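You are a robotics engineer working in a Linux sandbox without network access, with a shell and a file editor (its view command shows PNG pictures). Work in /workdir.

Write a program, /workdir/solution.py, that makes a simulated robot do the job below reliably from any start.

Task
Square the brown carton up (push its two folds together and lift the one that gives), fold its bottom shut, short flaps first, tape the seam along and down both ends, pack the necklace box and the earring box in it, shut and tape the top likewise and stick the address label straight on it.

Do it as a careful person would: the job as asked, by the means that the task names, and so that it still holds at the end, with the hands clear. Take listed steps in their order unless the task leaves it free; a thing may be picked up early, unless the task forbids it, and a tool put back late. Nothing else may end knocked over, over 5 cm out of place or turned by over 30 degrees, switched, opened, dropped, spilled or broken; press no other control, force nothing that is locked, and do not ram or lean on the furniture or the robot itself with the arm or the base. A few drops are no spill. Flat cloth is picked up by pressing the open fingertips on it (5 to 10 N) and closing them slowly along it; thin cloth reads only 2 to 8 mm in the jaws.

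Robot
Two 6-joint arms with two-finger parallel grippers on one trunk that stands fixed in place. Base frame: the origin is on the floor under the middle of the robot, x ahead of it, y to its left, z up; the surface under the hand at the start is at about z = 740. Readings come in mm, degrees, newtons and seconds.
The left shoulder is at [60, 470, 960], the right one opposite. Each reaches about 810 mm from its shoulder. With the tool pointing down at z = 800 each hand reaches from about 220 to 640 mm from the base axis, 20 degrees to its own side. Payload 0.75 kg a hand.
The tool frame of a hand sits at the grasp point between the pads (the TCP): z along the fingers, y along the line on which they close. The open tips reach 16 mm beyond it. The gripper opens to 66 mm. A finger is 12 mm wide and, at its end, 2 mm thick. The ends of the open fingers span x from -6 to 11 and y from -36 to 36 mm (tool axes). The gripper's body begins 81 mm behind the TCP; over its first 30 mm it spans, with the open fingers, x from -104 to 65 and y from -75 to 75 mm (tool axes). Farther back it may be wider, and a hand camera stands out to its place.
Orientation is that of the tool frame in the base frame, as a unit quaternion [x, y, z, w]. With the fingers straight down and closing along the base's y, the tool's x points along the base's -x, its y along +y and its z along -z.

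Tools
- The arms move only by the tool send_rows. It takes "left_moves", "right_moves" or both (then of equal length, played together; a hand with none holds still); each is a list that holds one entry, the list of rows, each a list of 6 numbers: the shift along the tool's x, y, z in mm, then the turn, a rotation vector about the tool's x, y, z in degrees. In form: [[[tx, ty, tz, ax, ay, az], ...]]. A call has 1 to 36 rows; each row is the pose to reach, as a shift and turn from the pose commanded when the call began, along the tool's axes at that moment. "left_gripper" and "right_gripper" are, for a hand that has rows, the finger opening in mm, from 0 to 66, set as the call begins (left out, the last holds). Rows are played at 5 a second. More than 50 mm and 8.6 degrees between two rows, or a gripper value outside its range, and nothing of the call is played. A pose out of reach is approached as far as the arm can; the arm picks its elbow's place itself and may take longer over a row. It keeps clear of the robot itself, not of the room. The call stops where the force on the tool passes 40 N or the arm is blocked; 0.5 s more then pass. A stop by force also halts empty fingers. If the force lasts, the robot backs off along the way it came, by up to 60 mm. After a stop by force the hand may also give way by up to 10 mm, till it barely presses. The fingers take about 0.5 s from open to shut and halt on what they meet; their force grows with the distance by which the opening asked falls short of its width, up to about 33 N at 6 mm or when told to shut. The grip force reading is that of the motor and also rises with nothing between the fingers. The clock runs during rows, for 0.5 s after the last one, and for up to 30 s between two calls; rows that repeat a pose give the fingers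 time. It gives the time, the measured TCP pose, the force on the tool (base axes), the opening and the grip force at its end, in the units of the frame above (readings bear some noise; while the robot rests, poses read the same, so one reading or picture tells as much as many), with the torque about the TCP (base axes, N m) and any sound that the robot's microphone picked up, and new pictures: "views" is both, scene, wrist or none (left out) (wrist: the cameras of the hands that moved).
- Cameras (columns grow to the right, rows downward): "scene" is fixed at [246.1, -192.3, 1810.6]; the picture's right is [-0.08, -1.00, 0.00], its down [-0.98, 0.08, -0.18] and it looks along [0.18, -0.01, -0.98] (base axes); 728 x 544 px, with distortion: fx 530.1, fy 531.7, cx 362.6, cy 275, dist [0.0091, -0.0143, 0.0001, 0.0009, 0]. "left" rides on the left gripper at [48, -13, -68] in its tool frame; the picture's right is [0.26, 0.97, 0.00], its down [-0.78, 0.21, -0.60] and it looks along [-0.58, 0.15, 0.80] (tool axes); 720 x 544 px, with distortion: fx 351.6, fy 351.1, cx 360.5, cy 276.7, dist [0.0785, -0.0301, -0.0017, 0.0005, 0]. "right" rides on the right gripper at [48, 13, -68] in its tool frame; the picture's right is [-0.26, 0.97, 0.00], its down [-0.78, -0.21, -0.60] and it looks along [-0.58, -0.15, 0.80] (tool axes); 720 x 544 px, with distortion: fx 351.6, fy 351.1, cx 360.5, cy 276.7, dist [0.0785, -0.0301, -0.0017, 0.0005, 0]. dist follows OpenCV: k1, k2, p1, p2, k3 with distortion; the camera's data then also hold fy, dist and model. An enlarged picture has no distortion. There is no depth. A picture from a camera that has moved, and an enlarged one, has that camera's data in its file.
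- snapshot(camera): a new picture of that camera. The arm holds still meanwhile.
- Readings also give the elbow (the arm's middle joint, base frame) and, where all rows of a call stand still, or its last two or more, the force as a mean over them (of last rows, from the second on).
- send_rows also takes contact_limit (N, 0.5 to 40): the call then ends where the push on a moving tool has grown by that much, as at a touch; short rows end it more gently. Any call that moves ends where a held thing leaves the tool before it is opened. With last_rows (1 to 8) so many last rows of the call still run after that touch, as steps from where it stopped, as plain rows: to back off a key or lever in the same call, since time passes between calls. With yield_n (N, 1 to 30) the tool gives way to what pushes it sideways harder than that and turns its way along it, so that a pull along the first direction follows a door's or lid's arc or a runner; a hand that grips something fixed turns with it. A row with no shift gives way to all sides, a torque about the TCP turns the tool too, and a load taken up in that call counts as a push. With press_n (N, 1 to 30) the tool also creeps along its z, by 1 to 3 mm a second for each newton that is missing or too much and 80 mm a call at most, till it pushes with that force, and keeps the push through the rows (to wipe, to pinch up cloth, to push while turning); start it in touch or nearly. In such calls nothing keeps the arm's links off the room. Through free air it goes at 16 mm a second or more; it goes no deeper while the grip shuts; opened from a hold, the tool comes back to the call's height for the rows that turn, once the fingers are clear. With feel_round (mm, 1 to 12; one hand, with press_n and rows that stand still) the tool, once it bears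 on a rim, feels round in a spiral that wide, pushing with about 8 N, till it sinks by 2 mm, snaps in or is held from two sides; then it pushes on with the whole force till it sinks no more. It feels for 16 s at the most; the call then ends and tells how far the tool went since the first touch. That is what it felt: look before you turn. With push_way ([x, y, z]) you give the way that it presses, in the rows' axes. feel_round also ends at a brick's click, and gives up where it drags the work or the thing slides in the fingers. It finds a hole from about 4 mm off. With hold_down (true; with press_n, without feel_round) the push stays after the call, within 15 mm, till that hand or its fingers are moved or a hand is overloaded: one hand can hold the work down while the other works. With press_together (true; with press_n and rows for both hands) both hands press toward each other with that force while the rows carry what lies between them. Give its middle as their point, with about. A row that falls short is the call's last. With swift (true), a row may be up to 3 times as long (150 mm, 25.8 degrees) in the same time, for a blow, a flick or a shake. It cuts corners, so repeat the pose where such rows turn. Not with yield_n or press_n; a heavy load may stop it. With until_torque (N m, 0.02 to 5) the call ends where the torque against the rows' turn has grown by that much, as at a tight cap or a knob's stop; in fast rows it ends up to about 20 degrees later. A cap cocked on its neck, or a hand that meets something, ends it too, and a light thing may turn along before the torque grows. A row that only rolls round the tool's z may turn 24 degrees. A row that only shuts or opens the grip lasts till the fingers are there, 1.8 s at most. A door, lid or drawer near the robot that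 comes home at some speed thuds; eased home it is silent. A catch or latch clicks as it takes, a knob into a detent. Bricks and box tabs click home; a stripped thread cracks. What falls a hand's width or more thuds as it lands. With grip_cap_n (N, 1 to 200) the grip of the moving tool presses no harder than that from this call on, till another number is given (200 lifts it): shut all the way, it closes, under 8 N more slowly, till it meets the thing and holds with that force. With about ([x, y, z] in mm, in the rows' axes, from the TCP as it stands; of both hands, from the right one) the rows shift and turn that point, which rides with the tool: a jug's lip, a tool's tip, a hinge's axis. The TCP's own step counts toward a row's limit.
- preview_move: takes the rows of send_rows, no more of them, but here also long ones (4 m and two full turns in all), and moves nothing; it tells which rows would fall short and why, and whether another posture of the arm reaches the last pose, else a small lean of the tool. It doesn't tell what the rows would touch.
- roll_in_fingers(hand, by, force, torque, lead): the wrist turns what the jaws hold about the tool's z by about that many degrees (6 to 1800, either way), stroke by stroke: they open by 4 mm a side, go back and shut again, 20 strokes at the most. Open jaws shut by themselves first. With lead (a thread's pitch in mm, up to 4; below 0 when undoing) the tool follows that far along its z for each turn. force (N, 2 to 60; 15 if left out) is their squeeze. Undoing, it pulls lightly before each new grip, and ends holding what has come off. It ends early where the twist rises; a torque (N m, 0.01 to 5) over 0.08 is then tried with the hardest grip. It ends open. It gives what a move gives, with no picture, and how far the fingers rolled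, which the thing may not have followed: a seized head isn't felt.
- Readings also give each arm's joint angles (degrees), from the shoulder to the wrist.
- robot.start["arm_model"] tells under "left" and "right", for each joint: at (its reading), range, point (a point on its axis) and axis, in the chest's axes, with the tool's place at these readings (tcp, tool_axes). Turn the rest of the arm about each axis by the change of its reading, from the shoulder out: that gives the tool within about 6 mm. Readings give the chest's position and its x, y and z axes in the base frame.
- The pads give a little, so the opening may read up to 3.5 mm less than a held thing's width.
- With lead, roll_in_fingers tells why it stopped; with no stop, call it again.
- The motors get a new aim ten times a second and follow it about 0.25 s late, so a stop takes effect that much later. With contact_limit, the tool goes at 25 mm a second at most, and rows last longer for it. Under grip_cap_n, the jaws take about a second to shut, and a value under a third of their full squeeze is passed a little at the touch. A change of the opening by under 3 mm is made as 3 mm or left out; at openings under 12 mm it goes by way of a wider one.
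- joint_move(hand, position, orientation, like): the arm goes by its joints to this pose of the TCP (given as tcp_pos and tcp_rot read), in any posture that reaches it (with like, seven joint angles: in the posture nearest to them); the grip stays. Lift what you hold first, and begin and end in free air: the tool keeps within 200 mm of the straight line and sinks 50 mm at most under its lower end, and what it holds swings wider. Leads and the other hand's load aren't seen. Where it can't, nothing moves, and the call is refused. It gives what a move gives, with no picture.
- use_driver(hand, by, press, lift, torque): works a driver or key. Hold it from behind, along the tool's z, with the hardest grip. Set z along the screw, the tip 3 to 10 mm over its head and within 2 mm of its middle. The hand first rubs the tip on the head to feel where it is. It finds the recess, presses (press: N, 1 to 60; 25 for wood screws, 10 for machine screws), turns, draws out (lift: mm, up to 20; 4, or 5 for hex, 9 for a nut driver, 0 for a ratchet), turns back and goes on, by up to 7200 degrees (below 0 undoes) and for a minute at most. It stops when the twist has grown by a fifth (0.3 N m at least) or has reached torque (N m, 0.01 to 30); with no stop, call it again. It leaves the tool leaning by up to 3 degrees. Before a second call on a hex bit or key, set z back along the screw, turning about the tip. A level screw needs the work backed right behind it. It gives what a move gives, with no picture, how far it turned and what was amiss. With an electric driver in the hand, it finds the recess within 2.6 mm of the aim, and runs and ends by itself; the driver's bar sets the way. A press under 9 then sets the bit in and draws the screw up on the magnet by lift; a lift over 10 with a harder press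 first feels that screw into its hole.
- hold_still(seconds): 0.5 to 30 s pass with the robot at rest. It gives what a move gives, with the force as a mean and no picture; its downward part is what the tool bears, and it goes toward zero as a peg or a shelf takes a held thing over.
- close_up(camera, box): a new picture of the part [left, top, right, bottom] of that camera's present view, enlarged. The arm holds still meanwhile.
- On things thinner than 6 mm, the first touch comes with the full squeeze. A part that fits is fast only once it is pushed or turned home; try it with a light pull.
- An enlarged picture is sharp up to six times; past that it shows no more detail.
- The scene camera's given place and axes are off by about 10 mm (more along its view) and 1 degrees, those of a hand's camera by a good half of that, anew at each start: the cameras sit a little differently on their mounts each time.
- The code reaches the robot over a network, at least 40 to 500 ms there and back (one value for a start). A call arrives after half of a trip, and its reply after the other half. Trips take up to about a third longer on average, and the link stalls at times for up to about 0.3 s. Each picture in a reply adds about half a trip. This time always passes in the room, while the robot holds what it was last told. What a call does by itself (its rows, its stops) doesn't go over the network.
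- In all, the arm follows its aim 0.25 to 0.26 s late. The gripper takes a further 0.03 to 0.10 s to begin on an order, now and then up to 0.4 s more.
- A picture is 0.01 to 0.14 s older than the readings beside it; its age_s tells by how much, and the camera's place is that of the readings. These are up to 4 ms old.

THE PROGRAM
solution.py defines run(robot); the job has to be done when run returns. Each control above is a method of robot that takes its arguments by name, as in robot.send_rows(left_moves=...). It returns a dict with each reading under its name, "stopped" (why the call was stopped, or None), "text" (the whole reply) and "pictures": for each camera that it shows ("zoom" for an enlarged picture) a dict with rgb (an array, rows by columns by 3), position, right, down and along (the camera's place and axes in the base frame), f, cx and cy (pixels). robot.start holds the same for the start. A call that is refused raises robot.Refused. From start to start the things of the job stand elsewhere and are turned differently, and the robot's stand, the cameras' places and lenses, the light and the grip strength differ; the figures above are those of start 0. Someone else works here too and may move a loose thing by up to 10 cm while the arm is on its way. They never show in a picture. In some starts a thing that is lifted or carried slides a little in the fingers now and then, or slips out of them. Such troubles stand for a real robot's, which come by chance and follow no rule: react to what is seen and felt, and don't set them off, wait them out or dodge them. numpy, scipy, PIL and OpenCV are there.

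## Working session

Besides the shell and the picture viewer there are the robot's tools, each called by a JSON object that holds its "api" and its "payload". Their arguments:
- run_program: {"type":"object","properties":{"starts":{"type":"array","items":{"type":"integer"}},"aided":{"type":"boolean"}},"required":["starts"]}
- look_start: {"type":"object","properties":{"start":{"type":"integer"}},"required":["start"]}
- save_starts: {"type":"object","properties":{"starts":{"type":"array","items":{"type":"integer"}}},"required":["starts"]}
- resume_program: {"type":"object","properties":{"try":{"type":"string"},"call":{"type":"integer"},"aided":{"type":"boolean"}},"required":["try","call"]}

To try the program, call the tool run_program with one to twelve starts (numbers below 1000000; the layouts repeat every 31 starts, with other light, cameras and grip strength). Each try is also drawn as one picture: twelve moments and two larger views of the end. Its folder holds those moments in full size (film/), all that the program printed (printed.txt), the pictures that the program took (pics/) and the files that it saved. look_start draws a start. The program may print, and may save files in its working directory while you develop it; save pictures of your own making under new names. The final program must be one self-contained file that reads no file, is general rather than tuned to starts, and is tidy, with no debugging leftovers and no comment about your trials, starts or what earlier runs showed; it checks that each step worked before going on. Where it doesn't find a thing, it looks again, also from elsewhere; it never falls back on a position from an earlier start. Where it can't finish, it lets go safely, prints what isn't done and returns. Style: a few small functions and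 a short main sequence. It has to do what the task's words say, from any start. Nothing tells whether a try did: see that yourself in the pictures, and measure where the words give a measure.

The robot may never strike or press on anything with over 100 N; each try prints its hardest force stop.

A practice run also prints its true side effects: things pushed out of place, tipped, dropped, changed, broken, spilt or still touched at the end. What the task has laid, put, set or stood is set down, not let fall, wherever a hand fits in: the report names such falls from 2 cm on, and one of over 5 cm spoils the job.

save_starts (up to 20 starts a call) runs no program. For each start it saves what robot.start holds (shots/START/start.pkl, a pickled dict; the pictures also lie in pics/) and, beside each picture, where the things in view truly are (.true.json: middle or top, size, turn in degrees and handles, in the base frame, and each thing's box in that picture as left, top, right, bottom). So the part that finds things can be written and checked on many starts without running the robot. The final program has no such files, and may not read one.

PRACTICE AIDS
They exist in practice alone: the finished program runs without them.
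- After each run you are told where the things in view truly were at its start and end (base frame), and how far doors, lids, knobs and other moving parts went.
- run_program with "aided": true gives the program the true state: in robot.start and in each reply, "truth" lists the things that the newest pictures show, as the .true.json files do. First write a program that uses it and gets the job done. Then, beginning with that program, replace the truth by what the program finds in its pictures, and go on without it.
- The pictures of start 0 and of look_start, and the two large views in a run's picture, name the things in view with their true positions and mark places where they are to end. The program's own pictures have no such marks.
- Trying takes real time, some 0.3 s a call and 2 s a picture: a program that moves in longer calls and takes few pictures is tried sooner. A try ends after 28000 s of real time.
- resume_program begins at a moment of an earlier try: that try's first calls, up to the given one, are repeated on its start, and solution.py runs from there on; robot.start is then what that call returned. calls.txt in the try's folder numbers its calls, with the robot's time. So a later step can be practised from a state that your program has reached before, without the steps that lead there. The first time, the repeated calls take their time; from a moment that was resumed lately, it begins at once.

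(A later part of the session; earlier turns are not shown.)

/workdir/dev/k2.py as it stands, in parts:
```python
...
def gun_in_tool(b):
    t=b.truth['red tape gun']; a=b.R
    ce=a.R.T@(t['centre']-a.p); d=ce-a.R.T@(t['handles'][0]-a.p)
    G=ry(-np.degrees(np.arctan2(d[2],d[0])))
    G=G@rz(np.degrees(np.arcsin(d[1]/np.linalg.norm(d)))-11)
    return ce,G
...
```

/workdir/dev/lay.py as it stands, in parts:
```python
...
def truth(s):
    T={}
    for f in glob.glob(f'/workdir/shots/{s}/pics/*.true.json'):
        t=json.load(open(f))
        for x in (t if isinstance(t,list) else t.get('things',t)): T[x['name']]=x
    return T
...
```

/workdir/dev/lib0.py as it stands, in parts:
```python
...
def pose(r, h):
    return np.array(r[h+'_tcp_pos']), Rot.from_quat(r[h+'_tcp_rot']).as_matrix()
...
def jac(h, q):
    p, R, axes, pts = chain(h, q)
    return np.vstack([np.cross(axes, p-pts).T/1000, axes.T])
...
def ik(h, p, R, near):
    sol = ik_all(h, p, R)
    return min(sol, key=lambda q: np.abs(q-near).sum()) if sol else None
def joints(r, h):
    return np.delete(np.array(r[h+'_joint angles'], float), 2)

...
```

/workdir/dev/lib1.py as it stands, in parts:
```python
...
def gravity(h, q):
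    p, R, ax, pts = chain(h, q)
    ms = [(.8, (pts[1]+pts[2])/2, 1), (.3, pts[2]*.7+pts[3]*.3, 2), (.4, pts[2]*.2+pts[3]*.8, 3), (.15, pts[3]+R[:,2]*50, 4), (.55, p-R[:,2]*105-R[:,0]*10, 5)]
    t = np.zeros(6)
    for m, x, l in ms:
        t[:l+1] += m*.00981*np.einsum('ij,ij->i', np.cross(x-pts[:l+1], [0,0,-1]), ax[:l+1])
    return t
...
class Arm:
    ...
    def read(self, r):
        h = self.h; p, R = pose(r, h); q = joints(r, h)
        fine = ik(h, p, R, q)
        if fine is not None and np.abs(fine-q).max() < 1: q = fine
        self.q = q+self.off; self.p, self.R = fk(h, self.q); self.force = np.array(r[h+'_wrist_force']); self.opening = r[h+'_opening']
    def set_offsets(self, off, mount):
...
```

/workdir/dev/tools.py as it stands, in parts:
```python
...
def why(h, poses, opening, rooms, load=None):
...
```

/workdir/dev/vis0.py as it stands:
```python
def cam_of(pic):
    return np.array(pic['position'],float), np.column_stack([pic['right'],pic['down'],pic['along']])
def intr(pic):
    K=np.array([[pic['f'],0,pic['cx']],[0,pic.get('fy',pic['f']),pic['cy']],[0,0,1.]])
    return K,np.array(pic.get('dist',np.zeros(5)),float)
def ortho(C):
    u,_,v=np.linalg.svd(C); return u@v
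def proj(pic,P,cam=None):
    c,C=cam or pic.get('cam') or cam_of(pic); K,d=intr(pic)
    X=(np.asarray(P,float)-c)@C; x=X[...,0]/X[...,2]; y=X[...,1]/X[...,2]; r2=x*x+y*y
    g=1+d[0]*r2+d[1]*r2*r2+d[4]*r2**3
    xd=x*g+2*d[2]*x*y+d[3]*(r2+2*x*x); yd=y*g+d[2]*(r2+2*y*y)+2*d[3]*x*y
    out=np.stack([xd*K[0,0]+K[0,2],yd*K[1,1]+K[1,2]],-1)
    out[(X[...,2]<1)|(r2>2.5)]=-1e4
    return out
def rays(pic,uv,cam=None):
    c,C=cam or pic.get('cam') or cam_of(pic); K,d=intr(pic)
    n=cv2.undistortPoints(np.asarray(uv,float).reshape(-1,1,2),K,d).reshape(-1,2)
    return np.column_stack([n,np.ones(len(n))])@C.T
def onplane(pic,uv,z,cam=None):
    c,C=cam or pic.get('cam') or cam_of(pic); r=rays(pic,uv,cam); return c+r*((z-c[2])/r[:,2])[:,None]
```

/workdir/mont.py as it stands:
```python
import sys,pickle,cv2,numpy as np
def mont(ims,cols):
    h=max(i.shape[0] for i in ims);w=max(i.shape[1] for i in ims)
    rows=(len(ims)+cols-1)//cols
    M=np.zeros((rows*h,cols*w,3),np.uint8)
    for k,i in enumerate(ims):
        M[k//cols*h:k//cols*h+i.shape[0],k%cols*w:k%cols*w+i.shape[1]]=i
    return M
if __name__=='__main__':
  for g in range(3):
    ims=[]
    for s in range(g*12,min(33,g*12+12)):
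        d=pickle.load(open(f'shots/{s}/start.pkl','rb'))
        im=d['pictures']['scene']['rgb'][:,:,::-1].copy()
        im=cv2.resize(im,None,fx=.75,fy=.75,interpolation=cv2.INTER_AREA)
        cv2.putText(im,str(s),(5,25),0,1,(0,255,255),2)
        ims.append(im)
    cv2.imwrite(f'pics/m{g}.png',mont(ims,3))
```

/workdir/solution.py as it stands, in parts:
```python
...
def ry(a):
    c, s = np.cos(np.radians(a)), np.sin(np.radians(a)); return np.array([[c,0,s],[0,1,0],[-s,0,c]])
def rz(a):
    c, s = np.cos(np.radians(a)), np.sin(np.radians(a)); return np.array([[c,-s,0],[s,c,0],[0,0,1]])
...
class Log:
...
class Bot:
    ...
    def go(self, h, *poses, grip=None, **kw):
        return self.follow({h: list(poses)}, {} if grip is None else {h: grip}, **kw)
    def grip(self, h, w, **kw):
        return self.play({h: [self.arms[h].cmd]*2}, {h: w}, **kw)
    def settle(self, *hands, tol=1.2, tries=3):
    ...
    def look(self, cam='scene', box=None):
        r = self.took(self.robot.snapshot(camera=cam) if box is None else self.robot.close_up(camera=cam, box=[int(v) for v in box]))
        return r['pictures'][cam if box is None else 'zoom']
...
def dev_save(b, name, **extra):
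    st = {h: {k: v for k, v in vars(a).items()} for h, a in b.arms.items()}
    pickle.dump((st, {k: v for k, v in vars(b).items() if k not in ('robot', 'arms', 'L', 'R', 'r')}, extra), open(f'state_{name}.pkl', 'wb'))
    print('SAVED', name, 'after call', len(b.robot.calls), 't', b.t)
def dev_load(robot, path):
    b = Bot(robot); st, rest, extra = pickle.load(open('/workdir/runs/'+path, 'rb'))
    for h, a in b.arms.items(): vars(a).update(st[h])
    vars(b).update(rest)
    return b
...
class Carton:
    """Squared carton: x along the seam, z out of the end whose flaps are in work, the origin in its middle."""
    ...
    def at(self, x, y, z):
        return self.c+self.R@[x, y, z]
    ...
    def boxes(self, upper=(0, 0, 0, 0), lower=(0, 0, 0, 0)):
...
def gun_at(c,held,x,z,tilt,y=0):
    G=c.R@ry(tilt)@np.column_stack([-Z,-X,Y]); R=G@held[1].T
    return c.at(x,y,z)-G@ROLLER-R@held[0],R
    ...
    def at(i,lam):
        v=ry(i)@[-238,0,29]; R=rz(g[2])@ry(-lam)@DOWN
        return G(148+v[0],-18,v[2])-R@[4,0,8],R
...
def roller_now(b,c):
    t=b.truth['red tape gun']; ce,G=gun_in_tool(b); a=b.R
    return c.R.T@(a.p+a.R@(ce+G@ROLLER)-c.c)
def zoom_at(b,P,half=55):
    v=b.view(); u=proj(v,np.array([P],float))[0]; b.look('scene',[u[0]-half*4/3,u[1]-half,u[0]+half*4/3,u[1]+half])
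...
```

View /workdir/pics/a.png

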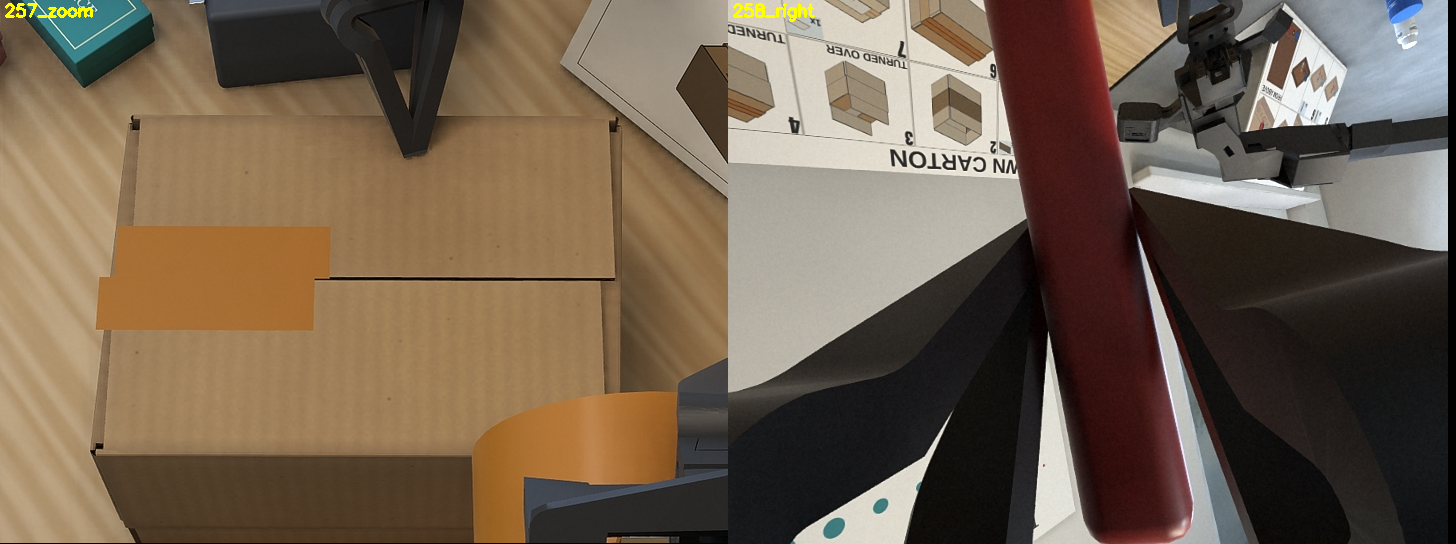

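```bash
cd /workdir; cat dev/e29.py; cat runs/059_start7/printed.txt; python3 -c "
import pickle,glob
for r in ('057','059'):
    print(open(glob.glob('runs/'+r+'*/calls.txt')[0]).read()[-1500:])
"; ls runs/059_start7 runs/059_start7/pics
```

```text
c=Carton((405,-15,865.5),rz(-39))
def run(robot):
    robot=Log(robot); b=dev_load(robot,'054_start7/state_gun.pkl')
    held=gun_in_tool(b)
    def rep(t):
        b.look(); t_=b.truth['red tape gun']; d=c.R.T@np.subtract(t_['handles'][0],t_['centre'])
        print(t,'roller',roller_now(b,c),'tilt',round(np.degrees(np.arctan2(d[0],d[2]))-11),'e',b.R.p-b.R.aim[0],b.R.q-b.R.goal,b.R.opening,b.truth['brown carton']['centre'])
    G=lambda *a:gun_at(c,held,*a)
    b.go('right',*[G(*a) for a in [(150,90,0,-250),(-30,90,0,-140),(-150,80,0,-40),(-160,5,0,0),(-130,5,0)]],speed=20,turn=3); rep('pre'); dev_save(b,'wall')
    for i in (15,25,35):
        b.go('right',G(-120+i,5,0),speed=5); rep(i); b.go('right',G(-120+i,40,0),speed=5); rep('up'); b.go('right',G(-120+i,5,0),speed=5)
    b.go('right',G(-150,5,0),speed=5); rep('off')
pre roller [-125.4   -2.1  -15.9] tilt 0 e [  0.5   0.9 -11.1] [-0.   0.8  0.5 -0.1 -0.1  0.1] 21.9 [355.0, -72.0, 866.0]
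SAVED wall after call 3 t 404.6
15 roller [-123.3   -4.7  -16.9] tilt 4 e [ -5.7   4.  -11. ] [0.4 0.9 0.1 1.4 0.1 1.2] 21.9 [355.0, -72.0, 866.0]
up roller [-120.5   -1.6   22.4] tilt 3 e [-4.1  3.2 -7.7] [ 0.4  0.5  0.2  0.4 -0.   2. ] 21.9 [355.0, -72.0, 866.0]
25 roller [-122.1   -3.8  -17. ] tilt 6 e [ -6.7   5.  -11.1] [ 0.6  1.  -0.1  1.1  0.4  1.7] 22.1 [355.0, -72.0, 866.0]
up roller [-122.9   -0.9   19.7] tilt 6 e [-5.8  4.3 -9.3] [ 0.4  0.5  0.6  0.9 -0.5  1.9] 22.1 [355.0, -72.0, 866.0]
35 roller [-122.6   -2.1  -16.3] tilt 8 e [-8.5  5.  -9.8] [0.8 0.7 0.2 1.  0.1 2.4] 22.5 [354.0, -72.0, 866.0]
up roller [-122.5   -0.2   21.7] tilt 8 e [-7.6  5.1 -7. ] [ 0.6  0.4  0.3  1.  -0.2  2. ] 22.5 [354.0, -72.0, 866.0]
off roller [-147.3    3.4  -13.2] tilt 0 e [-0.4  1.  -8.2] [ 0.1  0.7 -0.1 -0.1  0.5  0. ] 21.9 [354.0, -72.0, 866.0]
.5 s snapshot
160 369.8 s send_rows
161 370.0 s snapshot
162 373.3 s send_rows
163 378.7 s send_rows
164 380.5 s send_rows
165 382.0 s send_rows
166 383.2 s send_rows
167 390.0 s send_rows
168 391.7 s send_rows
169 394.8 s send_rows
170 395.1 s snapshot
171 403.3 s send_rows
172 404.2 s send_rows
173 405.4 s send_rows
174 406.6 s send_rows
175 407.8 s send_rows
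176 408.0 s snapshot
177 410.5 s send_rows
178 410.7 s snapshot
179 412.4 s send_rows
180 412.6 s snapshot
181 415.5 s send_rows
182 415.7 s snapshot
183 418.8 s send_rows
184 419.1 s snapshot
185 419.4 s snapshot
186 419.8 s close_up
187 420.2 s snapshot
188 420.5 s snapshot
189 425.2 s send_rows
190 425.5 s snapshot
191 427.3 s send_rows
192 427.6 s snapshot
193 429.4 s send_rows
194 429.7 s snapshot
195 433.2 s send_rows
196 434.6 s send_rows
197 437.0 s send_rows
198 437.2 s snapshot
199 442.1 s send_rows
200 442.3 s snapshot
201 447.8 s send_rows
202 448.0 s snapshot
203 448.4 s snapshot
204 448.8 s close_up
205 456.3 s send_rows
206 456.6 s snapshot
207 459.4 s send_rows
208 459.7 s snapshot
209 461.8 s send_rows
210 462.0 s snapshot
211 462.4 s snapshot
212 462.8 s close_up
213 465.3 s send_rows
214 465.5 s snapshot
215 467.0 s send_rows
216 467.3 s snapshot
217 469.4 s send_rows
218 469.6 s snapshot
219 472.0 s send_rows
220 472.2 s snapshot
221 480.4 s send_rows
222 482.4 s send_rows
223 482.7 s snapshot
224 484.6 s send_rows
225 488.7 s send_rows
226 489.0 s snapshot
227 489.3 s snapshot
228 489.7 s close_up

2 292.4 s send_rows
123 293.8 s send_rows
124 298.8 s send_rows
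125 299.1 s snapshot
126 301.4 s send_rows
127 303.1 s send_rows
128 308.2 s send_rows
129 308.6 s snapshot
130 311.4 s send_rows
131 314.4 s send_rows
132 316.2 s send_rows
133 317.2 s joint_move
134 318.5 s send_rows
135 320.1 s send_rows
136 321.6 s send_rows
137 321.8 s snapshot
138 323.9 s send_rows
139 326.3 s send_rows
140 329.4 s send_rows
141 330.8 s send_rows
142 331.9 s send_rows
143 333.5 s send_rows
144 335.1 s send_rows
145 335.3 s snapshot
146 341.3 s send_rows
147 344.3 s send_rows
148 346.1 s send_rows
149 350.1 s send_rows
150 354.1 s send_rows
151 354.4 s snapshot
152 356.6 s send_rows
153 356.8 s snapshot
154 358.9 s send_rows
155 361.8 s send_rows
156 364.8 s send_rows
157 366.0 s send_rows
158 367.2 s send_rows
159 367.5 s snapshot
160 369.8 s send_rows
161 370.0 s snapshot
162 373.3 s send_rows
163 378.7 s send_rows
164 380.5 s send_rows
165 382.0 s send_rows
166 383.2 s send_rows
167 390.0 s send_rows
168 391.7 s send_rows
169 394.8 s send_rows
170 395.1 s snapshot
171 403.3 s send_rows
172 404.6 s send_rows
173 404.9 s snapshot
174 406.9 s send_rows
175 407.2 s snapshot
176 409.5 s send_rows
177 409.8 s snapshot
178 412.1 s send_rows
179 413.5 s send_rows
180 413.7 s snapshot
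181 416.0 s send_rows
182 416.2 s snapshot
183 418.5 s send_rows
184 419.9 s send_rows
185 420.1 s snapshot
186 422.4 s send_rows
187 422.6 s snapshot
188 424.9 s send_rows
189 428.5 s send_rows
190 428.8 s snapshot

runs/059_start7:
calls.txt
film
film.png
pics
printed.txt
solution.py
state_wall.pkl

runs/059_start7/pics:
217_scene.json
217_scene.png
220_scene.json
220_scene.png
222_scene.json
222_scene.png
224_scene.json
224_scene.png
227_scene.json
227_scene.png
229_scene.json
229_scene.png
232_scene.json
232_scene.png
234_scene.json
234_scene.png
237_scene.json
237_scene.png
```

```bash
cd /workdir; ls runs/02[3-6]*/pics | head -80; cat dev/e11.py
```

```text
runs/023_start7/pics:
047_scene.json
047_scene.png
055_scene.json
055_scene.png
057_scene.json
057_scene.png
059_scene.json
059_scene.png
061_scene.json
061_scene.png
063_scene.json
063_scene.png
065_scene.json
065_scene.png
067_scene.json
067_scene.png
069_scene.json
069_scene.png

runs/024_start7/pics:
074_scene.json
074_scene.png
079_left.json
079_left.png
081_left.json
081_left.png
084_left.json
084_left.png
086_left.json
086_left.png
089_left.json
089_left.png
091_left.json
091_left.png
094_left.json
094_left.png
095_scene.json
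095_scene.png

runs/025_start7/pics:
075_scene.json
075_scene.png
080_left.json
080_left.png
082_left.json
082_left.png
085_left.json
085_left.png
087_left.json
087_left.png
089_left.json
089_left.png
090_scene.json
090_scene.png

runs/026_start7/pics:
075_scene.json
075_scene.png
085_left.json
085_left.png
092_left.json
092_left.png
099_left.json
099_left.png
106_left.json
106_left.png
113_left.json
113_left.png
115_scene.json
115_scene.png
def over(yaw): return rz(yaw)@DOWN
def gun_now(b):
    b.look(); t=b.truth['red tape gun']; a=b.R
    c=np.array(t['centre']); h=np.array(t['handles'][0])
    print('  gun',c,h,t['yaw'],t['tilt'],'in tool: centre',a.R.T@(c-a.p),'handle',a.R.T@(h-a.p),'F',a.force.round(),'e',a.p-a.aim[0],round(ang(a.R,a.aim[1]),1),a.opening)
def run(robot):
    robot=Log(robot); b=dev_load(robot,'010_start7/state_cal.pkl')
    G=lambda x,y,z:np.array([424,-465,740.])+rz(16)@[x,y,z]
    def at(i,lam):
        v=ry(i)@[-238,0,29]; R=rz(16)@ry(-lam)@DOWN
        return G(148+v[0],-18,v[2])-R@[4,0,8],R
    p,R=at(0,0)
    b.swing({'right':upright('right',p+100*Z,R)},{'right':66}); b.go('right',(p,R)); b.settle('right'); b.grip('right',0); b.grip('right',0); gun_now(b)
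    for i,lam in ((15,20),(30,55),(42,80),(52,80),(62,80)):
        b.go('right',at(i,lam),speed=12,turn=4); gun_now(b)
    p,R=at(62,80); b.go('right',(p+50*Z,R),speed=10); gun_now(b)
    R2=rz(16)@ry(-50)@DOWN; b.go('right',(p+110*Z,R2),speed=10,turn=3); gun_now(b)
    dev_save(b,'hang')
```

```bash
cd /workdir; cat dev/id.py dev/id2.py; ls runs/*/log.pkl | head -30; ./show 025 "1:5" 2 1
```

```text
exec(open('dev/lib0.py').read())
np.set_printoptions(precision=2)
al=[]
for run in ('005_start0','005_start1'):
  calls,data=pickle.load(open(f'runs/{run}/log.pkl','rb'))
  for hh in ('left','right'):
    prev=None
    for k,(h,c0,c1,n,r) in enumerate([d for d in data if d[0]==hh]):
        q=joints(r,h); p,R=pose(r,h)
        qc=ik(h,*c1,q); qm=ik(h,p,R,q); q0=ik(h,*c0,q)
        pe=c0[0]+(c1[0]-c0[0])*0.9; Re=Slerp([0,1],Rot.from_matrix([c0[1],c1[1]]))(0.9).as_matrix()
        J=jac(h,qm);F=np.array(r[h+'_wrist_force']);M=np.array(r[h+'_moment'])
        _,_,ax,pts=chain(h,qm)
        G=[[np.dot(np.cross(x-pts[j],[0,0,-1]),ax[j])/1000 if j<=m else 0 for x,m in ((pts[2],1),(pts[3],2),(p,5))] for j in range(6)]
        al.append(dict(k=k%3,D=(qc-ik(h,pe,Re,q))*10/n,DT=qc-q0,E=qc-qm,T1=J[:3].T@F,T2=J[3:].T@M,G=G,q=qm,mv=qm-prev if prev is not None else qm*0,run=run+hh)); prev=qm
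A={k:np.array([a[k] for a in al]) for k in al[0]}
for j in range(6):
    X=np.column_stack([A['E'],np.ones(len(al)),A['G'][:,j]])
    X=np.column_stack([A['T1'][:,j],A['T2'][:,j],np.ones(len(al)),A['G'][:,j]])
    x=np.linalg.lstsq(X,A['E'][:,j],rcond=None)[0]; print(j,x,(A['E'][:,j]-X@x).std(),A['E'][:,j].std())
for j in (0,1,2,4):
  print('joint',j)
  for i in range(72,102): print(A['k'][i],'dcmd %6.2f rate %6.2f moved %6.2f E %5.2f T1 %5.2f T2 %5.2f G %5.2f'%(A['DT'][i,j],A['D'][i,j],A['mv'][i,j],A['E'][i,j],A['T1'][i,j],A['T2'][i,j],A['G'][i,j,1 if j<3 else 2])) if j in(1,2) else None
exec(open('dev/lib0.py').read())
from scipy.optimize import least_squares
np.set_printoptions(precision=2)
def feats(h,q):
    p,R,ax,pts=chain(h,q)
    ms=[(0.8,(pts[1]+pts[2])/2,1),(0.3,pts[2]*.7+pts[3]*.3,2),(0.4,pts[2]*.2+pts[3]*.8,3),(0.15,pts[3]+R[:,2]*50,4),(0.55,p-R[:,2]*105-R[:,0]*10,5)]
    return np.array([sum(m*9.81*np.dot(np.cross(x-pts[j],[0,0,-1]),ax[j])/1000 for m,x,l in ms if l>=j) for j in range(6)])
al=[]
for run in ('005_start0','005_start1'):
  calls,data=pickle.load(open(f'runs/{run}/log.pkl','rb'))
  for hh in ('left','right'):
    prev=None
    for k,(h,c0,c1,n,r) in enumerate([d for d in data if d[0]==hh]):
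        q=joints(r,h); p,R=pose(r,h)
        qc=ik(h,*c1,q); qm=ik(h,p,R,q); q0=ik(h,*c0,q)
        pe=c0[0]+(c1[0]-c0[0])*0.9; Re=Slerp([0,1],Rot.from_matrix([c0[1],c1[1]]))(0.9).as_matrix()
        if prev is not None: al.append(dict(k=k%3,D=(qc-ik(h,pe,Re,q))*10/n,E=qc-qm,G=feats(h,qm),mv=qm-prev))
        prev=qm
A={k:np.array([a[k] for a in al]) for k in al[0]}
for j in range(6):
    m=(np.abs(A['mv'][:,j])>1.0)&(A['D'][:,j]*A['mv'][:,j]>0)&(np.abs(A['D'][:,j])>.3)&(np.abs(A['D'][:,j])<4)
    s=np.sign(A['mv'][m,j]); g=A['G'][m,j]; X=np.column_stack([g,s,s*np.abs(g),A['D'][m,j]])
    f=least_squares(lambda x:X@x-A['E'][m,j],np.zeros(4),loss='soft_l1',f_scale=.1); print(j,m.sum(),f.x,'res',f.fun.std().round(2),'g',g.min().round(1),g.max().round(1))
runs/005_start0/log.pkl
runs/005_start1/log.pkl
4 pictures
```

View /workdir/pics/a.png

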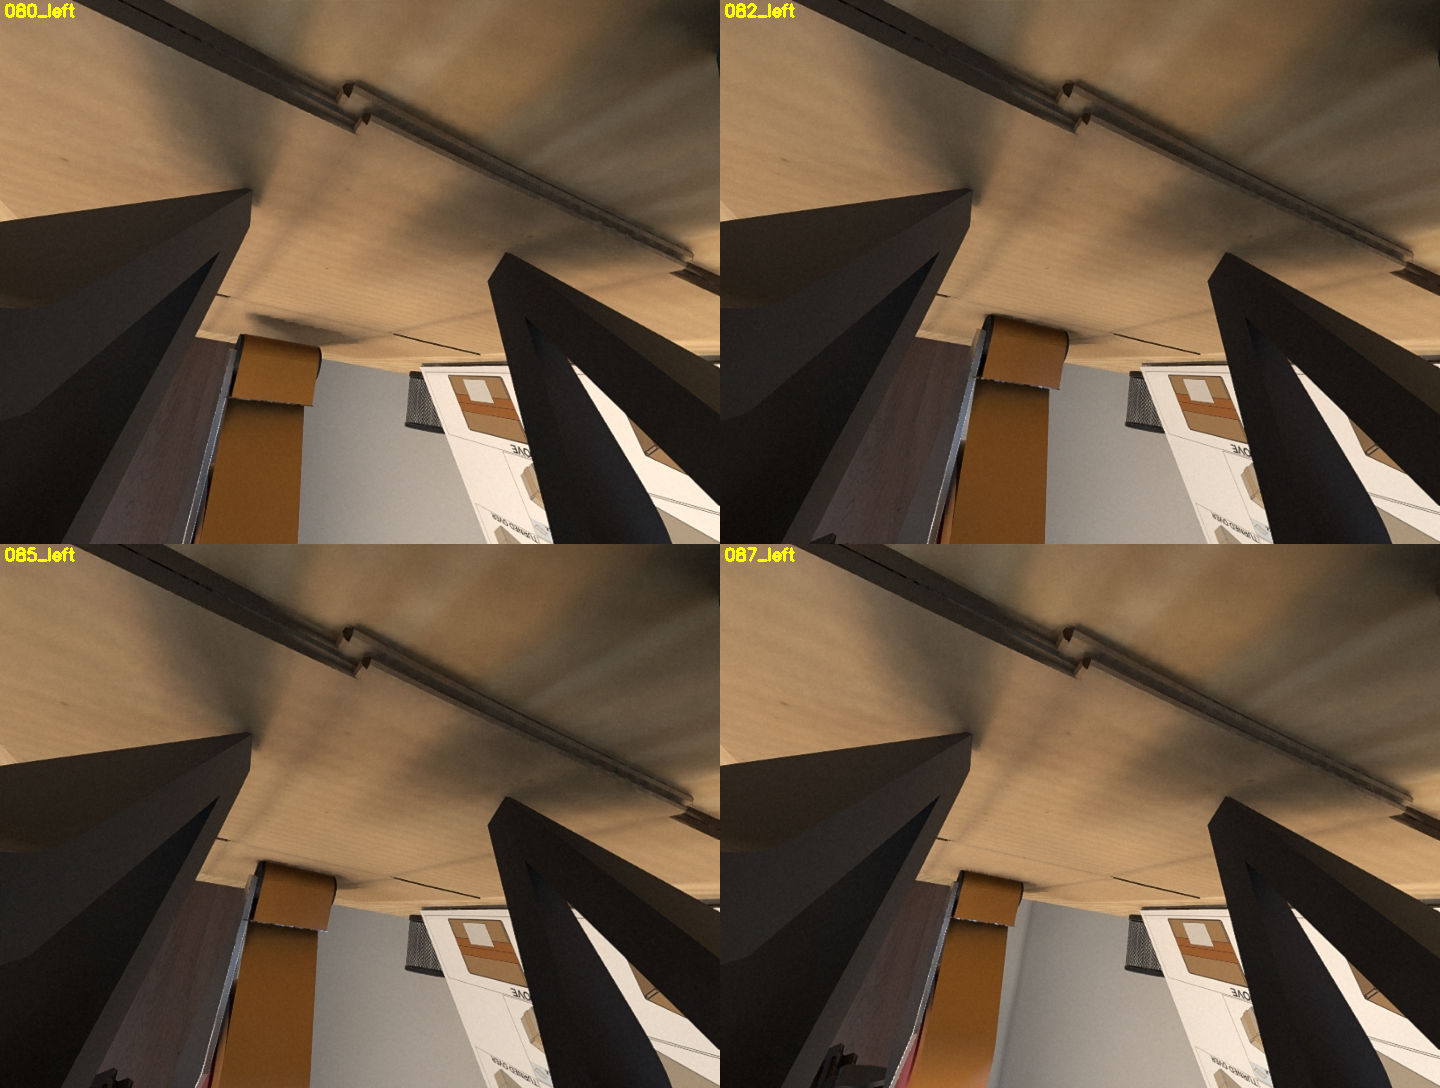

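```bash
cd /workdir; cat > /tmp/id3.py <<'E'
exec(open('dev/lib0.py').read()); exec(open('dev/vis0.py').read()); exec(open('dev/lib1.py').read())
np.set_printoptions(precision=3)
for run in ('005_start0','005_start1'):
  calls,data=pickle.load(open(f'runs/{run}/log.pkl','rb'))
  for hh in ('left','right'):
    T=[];E=[];G=[]
    for (h,c0,c1,n,r) in [d for d in data if d[0]==hh]:
        q=joints(r,h); p,R=pose(r,h); qc=ik(h,*c1,q); qm=ik(h,p,R,q)
        T.append(jac(h,qm).T@np.r_[r[h+'_wrist_force'],r[h+'_moment']]); E.append(qc-qm); G.append(gravity(h,qm))
    T,E,G=map(np.array,(T,E,G)); s=''
    for j in range(6):
        X_=np.column_stack([E[:,j],G[:,j],np.ones(len(E))]); x=np.linalg.lstsq(X_,T[:,j],rcond=None)[0]
        s+=f' J{j+1}: k={x[0]:.2f} g={x[1]:.2f} res={(T[:,j]-X_@x).std():.2f}/{T[:,j].std():.2f}'
    print(run,hh,s)
E
python3 /tmp/id3.py
```

```text
005_start0 left  J1: k=-0.15 g=0.00 res=0.84/0.84 J2: k=0.24 g=0.15 res=0.97/1.01 J3: k=-6.60 g=-1.04 res=1.42/3.61 J4: k=0.45 g=0.29 res=0.33/0.35 J5: k=2.95 g=4.78 res=2.13/2.37 J6: k=-0.07 g=-0.21 res=0.04/0.04
005_start0 right  J1: k=-1.08 g=0.00 res=0.90/0.94 J2: k=0.07 g=0.17 res=1.02/1.06 J3: k=-5.92 g=-2.07 res=1.67/3.61 J4: k=0.17 g=0.59 res=0.34/0.35 J5: k=3.45 g=0.55 res=1.96/2.40 J6: k=-0.06 g=0.38 res=0.04/0.04
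005_start1 left  J1: k=-0.17 g=0.00 res=0.91/0.91 J2: k=0.58 g=0.22 res=1.12/1.27 J3: k=-6.30 g=-2.39 res=1.64/4.18 J4: k=0.37 g=0.31 res=0.38/0.39 J5: k=4.10 g=3.91 res=2.18/2.65 J6: k=-0.05 g=-0.21 res=0.03/0.04
005_start1 right  J1: k=-0.51 g=0.00 res=1.01/1.02 J2: k=0.55 g=0.24 res=1.23/1.37 J3: k=-6.01 g=-1.94 res=1.90/4.26 J4: k=0.05 g=0.37 res=0.46/0.46 J5: k=3.95 g=2.00 res=2.30/2.66 J6: k=-0.06 g=-0.04 res=0.04/0.04
```

```bash
cd /workdir; cat > dev/e32.py <<'E'
c=Carton((405,-15,865.5),rz(-39))
def run(robot):
    robot=Log(robot); b=dev_load(robot,'059_start7/state_wall.pkl')
    held=(np.array([68.6,20.6,67.9]),ry(-40))
    def rep(t):
        b.look(); t_=b.truth['red tape gun']; d=c.R.T@np.subtract(t_['handles'][0],t_['centre'])
        print(t,'roller',roller_now(b,c),'tilt',round(np.degrees(np.arctan2(d[0],d[2]))-11),'dq',b.R.q-b.R.goal,b.R.opening,b.truth['brown carton']['centre'],'F',c.R.T@b.R.force,'M',c.R.T@np.array(b.r['right_moment'])*10)
    G=lambda *a:gun_at(c,held,*a)
    b.go('left',(b.L.aim[0]-4*Z,b.L.aim[1]),speed=3)
    b.go('right',G(-135,20,0),speed=5); rep('free')
    for i in (20,35,50,62):
        b.go('right',G(-120+i,20,-i/6),speed=5); rep(i)
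    b.go('right',G(-120+i,45,-i/6),speed=4); rep('up')
    b.go('right',G(-150,45,0),speed=5); rep('off'); zoom_at(b,c.at(-100,0,50),60)
E
./mk k1 k2 e32; cat > /tmp/t.py <<'E'
exec(open('/workdir/solution.py').read()); exec(open('/workdir/dev/tools.py').read())
held=(np.array([68.6,20.6,67.9]),ry(-40))
why('right',[gun_at(c,held,-120+i,z,-i/6) for i,z in ((0,20),(35,20),(62,20),(62,45))],22,c.boxes([90]*4))
E
python3 /tmp/t.py
```

```text
   [ 285.   72. 1123.] [ 73.  17.  69. -23.  48.  30.] gap 199.0 box 10 of 12
   [ 294.   65. 1119.] [ 73.  17.  70. -27.  50.  29.] gap 196.0 box 10 of 12
   [ 300.   59. 1114.] [ 73.  17.  71. -31.  50.  29.] gap 190.0 box 10 of 12
   [ 300.   59. 1139.] [ 73.  17.  66. -29.  54.  26.] gap 215.0 box 10 of 12
```

{"api": "resume_program", "payload": {"try": "059_start7", "call": 173, "aided": true}}

```text
start 7: the program crashed; ended at 408 s after 3 calls; force stops 0; side effects: carton back bottom is still touched; carton front bottom is still touched; tape gun is still touched; picture: runs/062_start7/film.png
truly, at the start (base frame, mm): brown carton middle [415.0, -60.0, 742.0], turned -89.0 degrees; necklace box middle [366.0, 119.0, 755.0], turned -120.0 degrees; brown carton inside top [371.0, -61.0, 818.0], turned -89.0 degrees; earring box middle [341.0, 282.0, 757.0], turned -69.0 degrees; address label middle [501.0, 226.0, 815.0], turned -122.0 degrees; label feeder middle [533.0, 206.0, 777.0], turned -122.0 degrees; brown carton left bottom flap middle [330.0, -32.0, 748.0], turned to 0.0 degrees (shut 90.0, open 0.0); brown carton front bottom flap middle [327.0, -62.0, 742.0], turned to 0.0 degrees (shut 90.0, open 0.0); brown carton left wall middle [415.0, -30.0, 748.0], turned to 2.0 degrees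 (shut 90.0, open 0.0); brown carton back bottom flap middle [330.0, -212.0, 751.0], turned to 0.0 degrees (shut 90.0, open 0.0); brown carton back wall middle [419.0, -210.0, 751.0], turned to 178.0 degrees (shut 90.0, open 0.0); brown carton left top flap middle [500.0, -28.0, 748.0], turned to 0.0 degrees (shut 90.0, open 0.0); brown carton front top flap middle [504.0, -58.0, 742.0], turned to 0.0 degrees (shut 90.0, open 0.0); brown carton back top flap middle [508.0, -208.0, 751.0], turned to 0.0 degrees (shut 90.0, open 0.0); duster middle [336.0, 502.0, 760.0], its own corners [[322.0, 521.0, 741.0], [285.0, 430.0, 746.0], [390.0, 440.0, 741.0], [392.0, 612.0, 741.0]], 18% lying open
truly, at the end (base frame, mm): brown carton middle [354.0, -73.0, 866.0], turned -39.0 degrees; necklace box middle [426.0, 289.0, 755.0], turned 180.0 degrees; earring box middle [341.0, 282.0, 757.0], turned -69.0 degrees; address label middle [501.0, 226.0, 815.0], turned -122.0 degrees; brown carton right bottom flap middle [459.0, -58.0, 912.0], turned to 91.7 degrees (shut 90.0, open 0.0); brown carton back bottom flap middle [432.0, 12.0, 917.0], turned to 89.9 degrees (shut 90.0, open 0.0); brown carton front bottom flap middle [378.0, -43.0, 917.0], turned to 90.3 degrees (shut 90.0, open 0.0); brown carton right wall middle [488.0, -83.0, 866.0], turned to 87.6 degrees (shut 90.0, open 0.0); brown carton back wall middle [456.0, 42.0, 866.0], turned to 92.4 degrees (shut 90.0, open 0.0); brown carton left bottom flap middle [351.0, 27.0, 913.0], turned to 90.0 degrees (shut 90.0, open 0.0); red tape gun middle [266.0, 98.0, 1016.0], turned -106.0 degrees; brown carton right top flap middle [488.0, -83.0, 781.0], turned to 0.0 degrees (shut 90.0, open 0.0); brown carton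 left wall middle [322.0, 52.0, 866.0], turned to 87.6 degrees (shut 90.0, open 0.0); brown carton front top flap middle [356.0, -71.0, 778.0], turned to 3.9 degrees (shut 90.0, open 0.0); label feeder middle [533.0, 206.0, 777.0], turned -122.0 degrees; carton leaflet middle [731.0, -118.0, 873.0], turned -83.0 degrees
truly, parts that move: brown carton left bottom flap turns from 90 (shut) to 0 (open) degrees: 0 at the start, 0 to 90 on the way, 90 at the end; brown carton front bottom flap turns from 90 (shut) to 0 (open) degrees: 0 at the start, 0 to 90.3 on the way, 90.3 at the end; brown carton left wall turns from 90 (shut) to 0 (open) degrees: 2 at the start, 2 to 87.6 on the way, 87.6 at the end; brown carton back bottom flap turns from 90 (shut) to 0 (open) degrees: 0 at the start, 0 to 89.9 on the way, 89.9 at the end; brown carton back wall turns from 90 (shut) to 0 (open) degrees: 178 at the start, 92.4 to 178 on the way, 92.4 at the end; brown carton left top flap turns from 90 (shut) to 0 (open) degrees: 0 at the start, 0 to 0 on the way, 0 at the end; brown carton front top flap turns from 90 (shut) to 0 (open) degrees: 0 at the start, 0 to 3.9 on the way, 3.9 at the end; brown carton back top flap turns from 90 (shut) to 0 (open) degrees: 0 at the start, 0 to 0 on the way, 0 at the end
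Traceback (most recent call last):
  File "solution.py", line 636, in run
    b.go('right',G(-135,20,0),speed=5); rep('free')
                                        ~~~^^^^^^^^
  File "solution.py", line 633, in rep
    print(t,'roller',roller_now(b,c),'tilt',round(np.degrees(np.arctan2(d[0],d[2]))-11),'dq',b.R.q-b.R.goal,b.R.opening,b.truth['brown carton']['centre'],'F',c.R.T@b.R.force,'M',c.R.T@np.array(b.r['right_moment'])*10)
                                                                                                                                                                                                 ~~~^^^^^^^^^^^^^^^^
KeyError: 'right_moment'
```

```bash
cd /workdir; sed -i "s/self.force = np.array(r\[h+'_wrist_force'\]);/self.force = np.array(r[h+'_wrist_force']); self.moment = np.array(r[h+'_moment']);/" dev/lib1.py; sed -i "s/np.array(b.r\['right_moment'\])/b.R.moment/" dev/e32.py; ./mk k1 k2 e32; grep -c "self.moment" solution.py
```

```text
1
```

{"api": "resume_program", "payload": {"try": "059_start7", "call": 173, "aided": true}}

```text
start 7: the program ran to its end; ended at 421 s after 17 calls; force stops 0; side effects: carton back bottom is still touched; carton front bottom is still touched; tape gun is still touched; picture: runs/063_start7/film.png
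truly, at the start (base frame, mm): brown carton middle [415.0, -60.0, 742.0], turned -89.0 degrees; necklace box middle [366.0, 119.0, 755.0], turned -120.0 degrees; brown carton inside top [371.0, -61.0, 818.0], turned -89.0 degrees; earring box middle [341.0, 282.0, 757.0], turned -69.0 degrees; address label middle [501.0, 226.0, 815.0], turned -122.0 degrees; label feeder middle [533.0, 206.0, 777.0], turned -122.0 degrees; brown carton left bottom flap middle [330.0, -32.0, 748.0], turned to 0.0 degrees (shut 90.0, open 0.0); brown carton front bottom flap middle [327.0, -62.0, 742.0], turned to 0.0 degrees (shut 90.0, open 0.0); brown carton left wall middle [415.0, -30.0, 748.0], turned to 2.0 degrees (shut 90.0, open 0.0); brown carton back bottom flap middle [330.0, -212.0, 751.0], turned to 0.0 degrees (shut 90.0, open 0.0); brown carton back wall middle [419.0, -210.0, 751.0], turned to 178.0 degrees (shut 90.0, open 0.0); brown carton left top flap middle [500.0, -28.0, 748.0], turned to 0.0 degrees (shut 90.0, open 0.0); brown carton front top flap middle [504.0, -58.0, 742.0], turned to 0.0 degrees (shut 90.0, open 0.0); brown carton back top flap middle [508.0, -208.0, 751.0], turned to 0.0 degrees (shut 90.0, open 0.0); duster middle [336.0, 502.0, 760.0], its own corners [[322.0, 521.0, 741.0], [285.0, 430.0, 746.0], [390.0, 440.0, 741.0], [392.0, 612.0, 741.0]], 18% lying open
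truly, at the end (base frame, mm): brown carton middle [354.0, -73.0, 866.0], turned -39.0 degrees; necklace box middle [426.0, 289.0, 755.0], turned 180.0 degrees; earring box middle [341.0, 282.0, 757.0], turned -69.0 degrees; address label middle [501.0, 226.0, 815.0], turned -122.0 degrees; brown carton right bottom flap middle [459.0, -58.0, 912.0], turned to 91.7 degrees (shut 90.0, open 0.0); brown carton back bottom flap middle [431.0, 12.0, 917.0], turned to 89.9 degrees (shut 90.0, open 0.0); brown carton front bottom flap middle [378.0, -44.0, 917.0], turned to 90.3 degrees (shut 90.0, open 0.0); brown carton right wall middle [488.0, -83.0, 866.0], turned to 87.6 degrees (shut 90.0, open 0.0); brown carton back wall middle [456.0, 42.0, 866.0], turned to 92.4 degrees (shut 90.0, open 0.0); brown carton left bottom flap middle [351.0, 26.0, 913.0], turned to 90.0 degrees (shut 90.0, open 0.0); red tape gun middle [254.0, 108.0, 1036.0], turned -101.0 degrees; brown carton right top flap middle [487.0, -83.0, 781.0], turned to 0.0 degrees (shut 90.0, open 0.0); brown carton left wall middle [322.0, 52.0, 866.0], turned to 87.6 degrees (shut 90.0, open 0.0); brown carton front top flap middle [356.0, -71.0, 778.0], turned to 4.2 degrees (shut 90.0, open 0.0); label feeder middle [533.0, 206.0, 777.0], turned -122.0 degrees; carton leaflet middle [731.0, -118.0, 873.0], turned -83.0 degrees
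truly, parts that move: brown carton left bottom flap turns from 90 (shut) to 0 (open) degrees: 0 at the start, 0 to 90 on the way, 90 at the end; brown carton front bottom flap turns from 90 (shut) to 0 (open) degrees: 0 at the start, 0 to 90.3 on the way, 90.3 at the end; brown carton left wall turns from 90 (shut) to 0 (open) degrees: 2 at the start, 2 to 87.6 on the way, 87.6 at the end; brown carton back bottom flap turns from 90 (shut) to 0 (open) degrees: 0 at the start, 0 to 89.9 on the way, 89.9 at the end; brown carton back wall turns from 90 (shut) to 0 (open) degrees: 178 at the start, 92.4 to 178 on the way, 92.4 at the end; brown carton left top flap turns from 90 (shut) to 0 (open) degrees: 0 at the start, 0 to 1.2 on the way, 1.2 at the end; brown carton front top flap turns from 90 (shut) to 0 (open) degrees: 0 at the start, 0 to 4.2 on the way, 4.2 at the end; brown carton back top flap turns from 90 (shut) to 0 (open) degrees: 0 at the start, 0 to 0 on the way, 0 at the end
free roller [-127.7   -5.1   10.2] tilt -1 dq [-0.2  0.3  0.6  0.5 -0.5 -0.7] 21.9 [354.0, -73.0, 866.0] F [  7.8 -17.5 -12.8] M [ 3.6 -0.   0.8]
20 roller [-122.6   -5.9    2.5] tilt 1 dq [ 0.4  0.8  0.2  1.3 -0.2  1.9] 22.1 [354.0, -73.0, 866.0] F [-11.6  20.6   2.1] M [-3.5  6.6 -1.5]
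35 roller [-120.6   -5.     0.7] tilt 2 dq [ 0.3  0.6  0.3  1.4 -0.5  2. ] 23.0 [354.0, -73.0, 866.0] F [-10.1  17.1   0. ] M [3.7 9.4 0.4]
50 roller [-121.2   -8.3   -1.6] tilt 2 dq [ 0.6  0.6  0.2  1.9 -0.3  2.5] 23.9 [354.0, -73.0, 866.0] F [-9.8 16.4  0.3] M [ 1.6 12.6  0.8]
62 roller [-122.6  -11.9   -3.2] tilt 3 dq [ 0.8  0.5  0.2  1.9 -0.5  2.5] 25.1 [354.0, -73.0, 866.0] F [-9.4 16.4  0.3] M [ 2.4 14.5  0.5]
up roller [-123.5  -11.2   21.5] tilt 4 dq [ 0.9  0.3  0.6  1.1 -0.5  3.4] 25.1 [354.0, -73.0, 866.0] F [  2.8 -17.6 -14.2] M [ 5.3 10.2  0.9]
off roller [-143.7   -2.    29.9] tilt -1 dq [-0.1  0.4  0.4  0.2  0.1 -0.4] 21.9 [354.0, -73.0, 866.0] F [ 10.1 -18.3 -14.6] M [ 3.8 -0.7  1.4]
  EXTRA None close_up {'4.54 times; it has an f, cx and cy of its own': ''}
```

```bash
cd /workdir
cat >> dev/k2.py <<'E'
def holding(phi,xg):
    G=ry(phi-90); return np.array([4,0,8.])+G@[-xg,18,0],G
E
cat > dev/e33.py <<'E'
c=Carton((405,-15,865.5),rz(-39)); ct=Carton((520,-450,740),rz(-74))
H1=(np.array([68.6,20.6,67.9]),ry(-40)); H2=holding(32,-48)
VIA=[(150,90,0,-250),(-30,90,0,-140),(-150,80,0,-40),(-150,15,0,0)]
def run(robot):
    robot=Log(robot); b=dev_load(robot,'054_start7/state_gun.pkl')
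    def rep(t,c=c):
        b.look(); t_=b.truth['red tape gun']; d=c.R.T@np.subtract(t_['handles'][0],t_['centre']); ce,G=gun_in_tool(b)
        print(t,'roller',roller_now(b,c),'tilt',round(np.degrees(np.arctan2(d[0],d[2]))-11),'in',ce,round(np.degrees(np.arctan2(G[0,0],G[2,0]))),'e',(b.R.p-b.R.aim[0]).round(),b.R.opening,b.truth['brown carton']['centre'],'M',round((c.R.T@b.R.moment)[1],2))
    b.go('right',gun_at(ct,H1,0,50,15),speed=12); b.go('right',gun_at(ct,H1,0,14,15),speed=5); rep('down',ct)
    b.grip('right',28); rep('loose',ct)
    b.go('right',gun_at(ct,holding(42,-60),0,12,15),gun_at(ct,H2,0,12,15),speed=5,turn=3); b.settle('right'); rep('slid',ct)
    b.grip('right',0); b.grip('right',0); rep('shut',ct)
    b.go('right',gun_at(ct,H2,0,120,0),speed=12); rep('up',ct); b.look('right')
    held=gun_in_tool(b); dev_save(b,'regrip')
    G=lambda *a:gun_at(c,held,*a)
    b.go('left',(b.L.aim[0]-6*Z,b.L.aim[1]),speed=3)
    b.go('right',*[G(*a) for a in VIA],speed=20,turn=3); rep('pre'); dev_save(b,'wall')
    for i in (20,35,50,62):
        b.go('right',G(-120+i,15,-i/8),speed=5); rep(i)
    b.go('right',G(-120+i,45,-i/8),speed=4); rep('up')
    b.go('right',G(-150,45,0),speed=5); rep('off')
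E
./mk k1 k2 e33; cat > /tmp/t.py <<'E'
exec(open('/workdir/solution.py').read()); exec(open('/workdir/dev/tools.py').read())
why('right',[gun_at(ct,H1,0,50,15),gun_at(ct,H2,0,12,15),gun_at(ct,H2,0,120,0)]+[gun_at(c,H2,*a) for a in VIA]+[gun_at(c,H2,-120+i,z,-i/8) for i,z in ((0,15),(35,15),(62,15),(62,45))],22,c.boxes([90]*4))
E
python3 /tmp/t.py
```

```text
   [ 522. -485. 1027.] [-15.  -1. 112.  56.  41. -59.] gap 345.0 box 9 of 12
   [ 525. -471.  952.] [-11.  10. 105.  37.  46. -44.] gap 311.0 box 9 of 12
   [ 511. -421. 1058.] [  3.  -2.  98.   8.  52. -16.] gap 300.0 box 10 of 12
   [ 340. -285. 1154.] [ 26. -22. 100.  14.  73. -26.] gap 295.0 box 10 of 12
   [ 269.  -86. 1154.] [65. -4. 82. -8. 70. 14.] gap 244.0 box 10 of 12
   [ 239.   67. 1144.] [ 76.  27.  40. -13.  83.  23.] gap 233.0 box 10 of 12
   [ 264.   98. 1079.] [ 74.  33.  44. -13.  74.  24.] gap 172.0 box 10 of 12
   [ 288.   79. 1079.] [ 71.  29.  50. -11.  71.  21.] gap 163.0 box 10 of 12
   [ 303.   66. 1076.] [ 70.  28.  52. -14.  71.  19.] gap 158.0 box 10 of 12
   [ 315.   57. 1073.] [ 70.  28.  54. -17.  70.  18.] gap 153.0 box 10 of 12
   [ 315.   57. 1103.] [ 70.  30.  45. -17.  77.  16.] gap 183.0 box 10 of 12
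```

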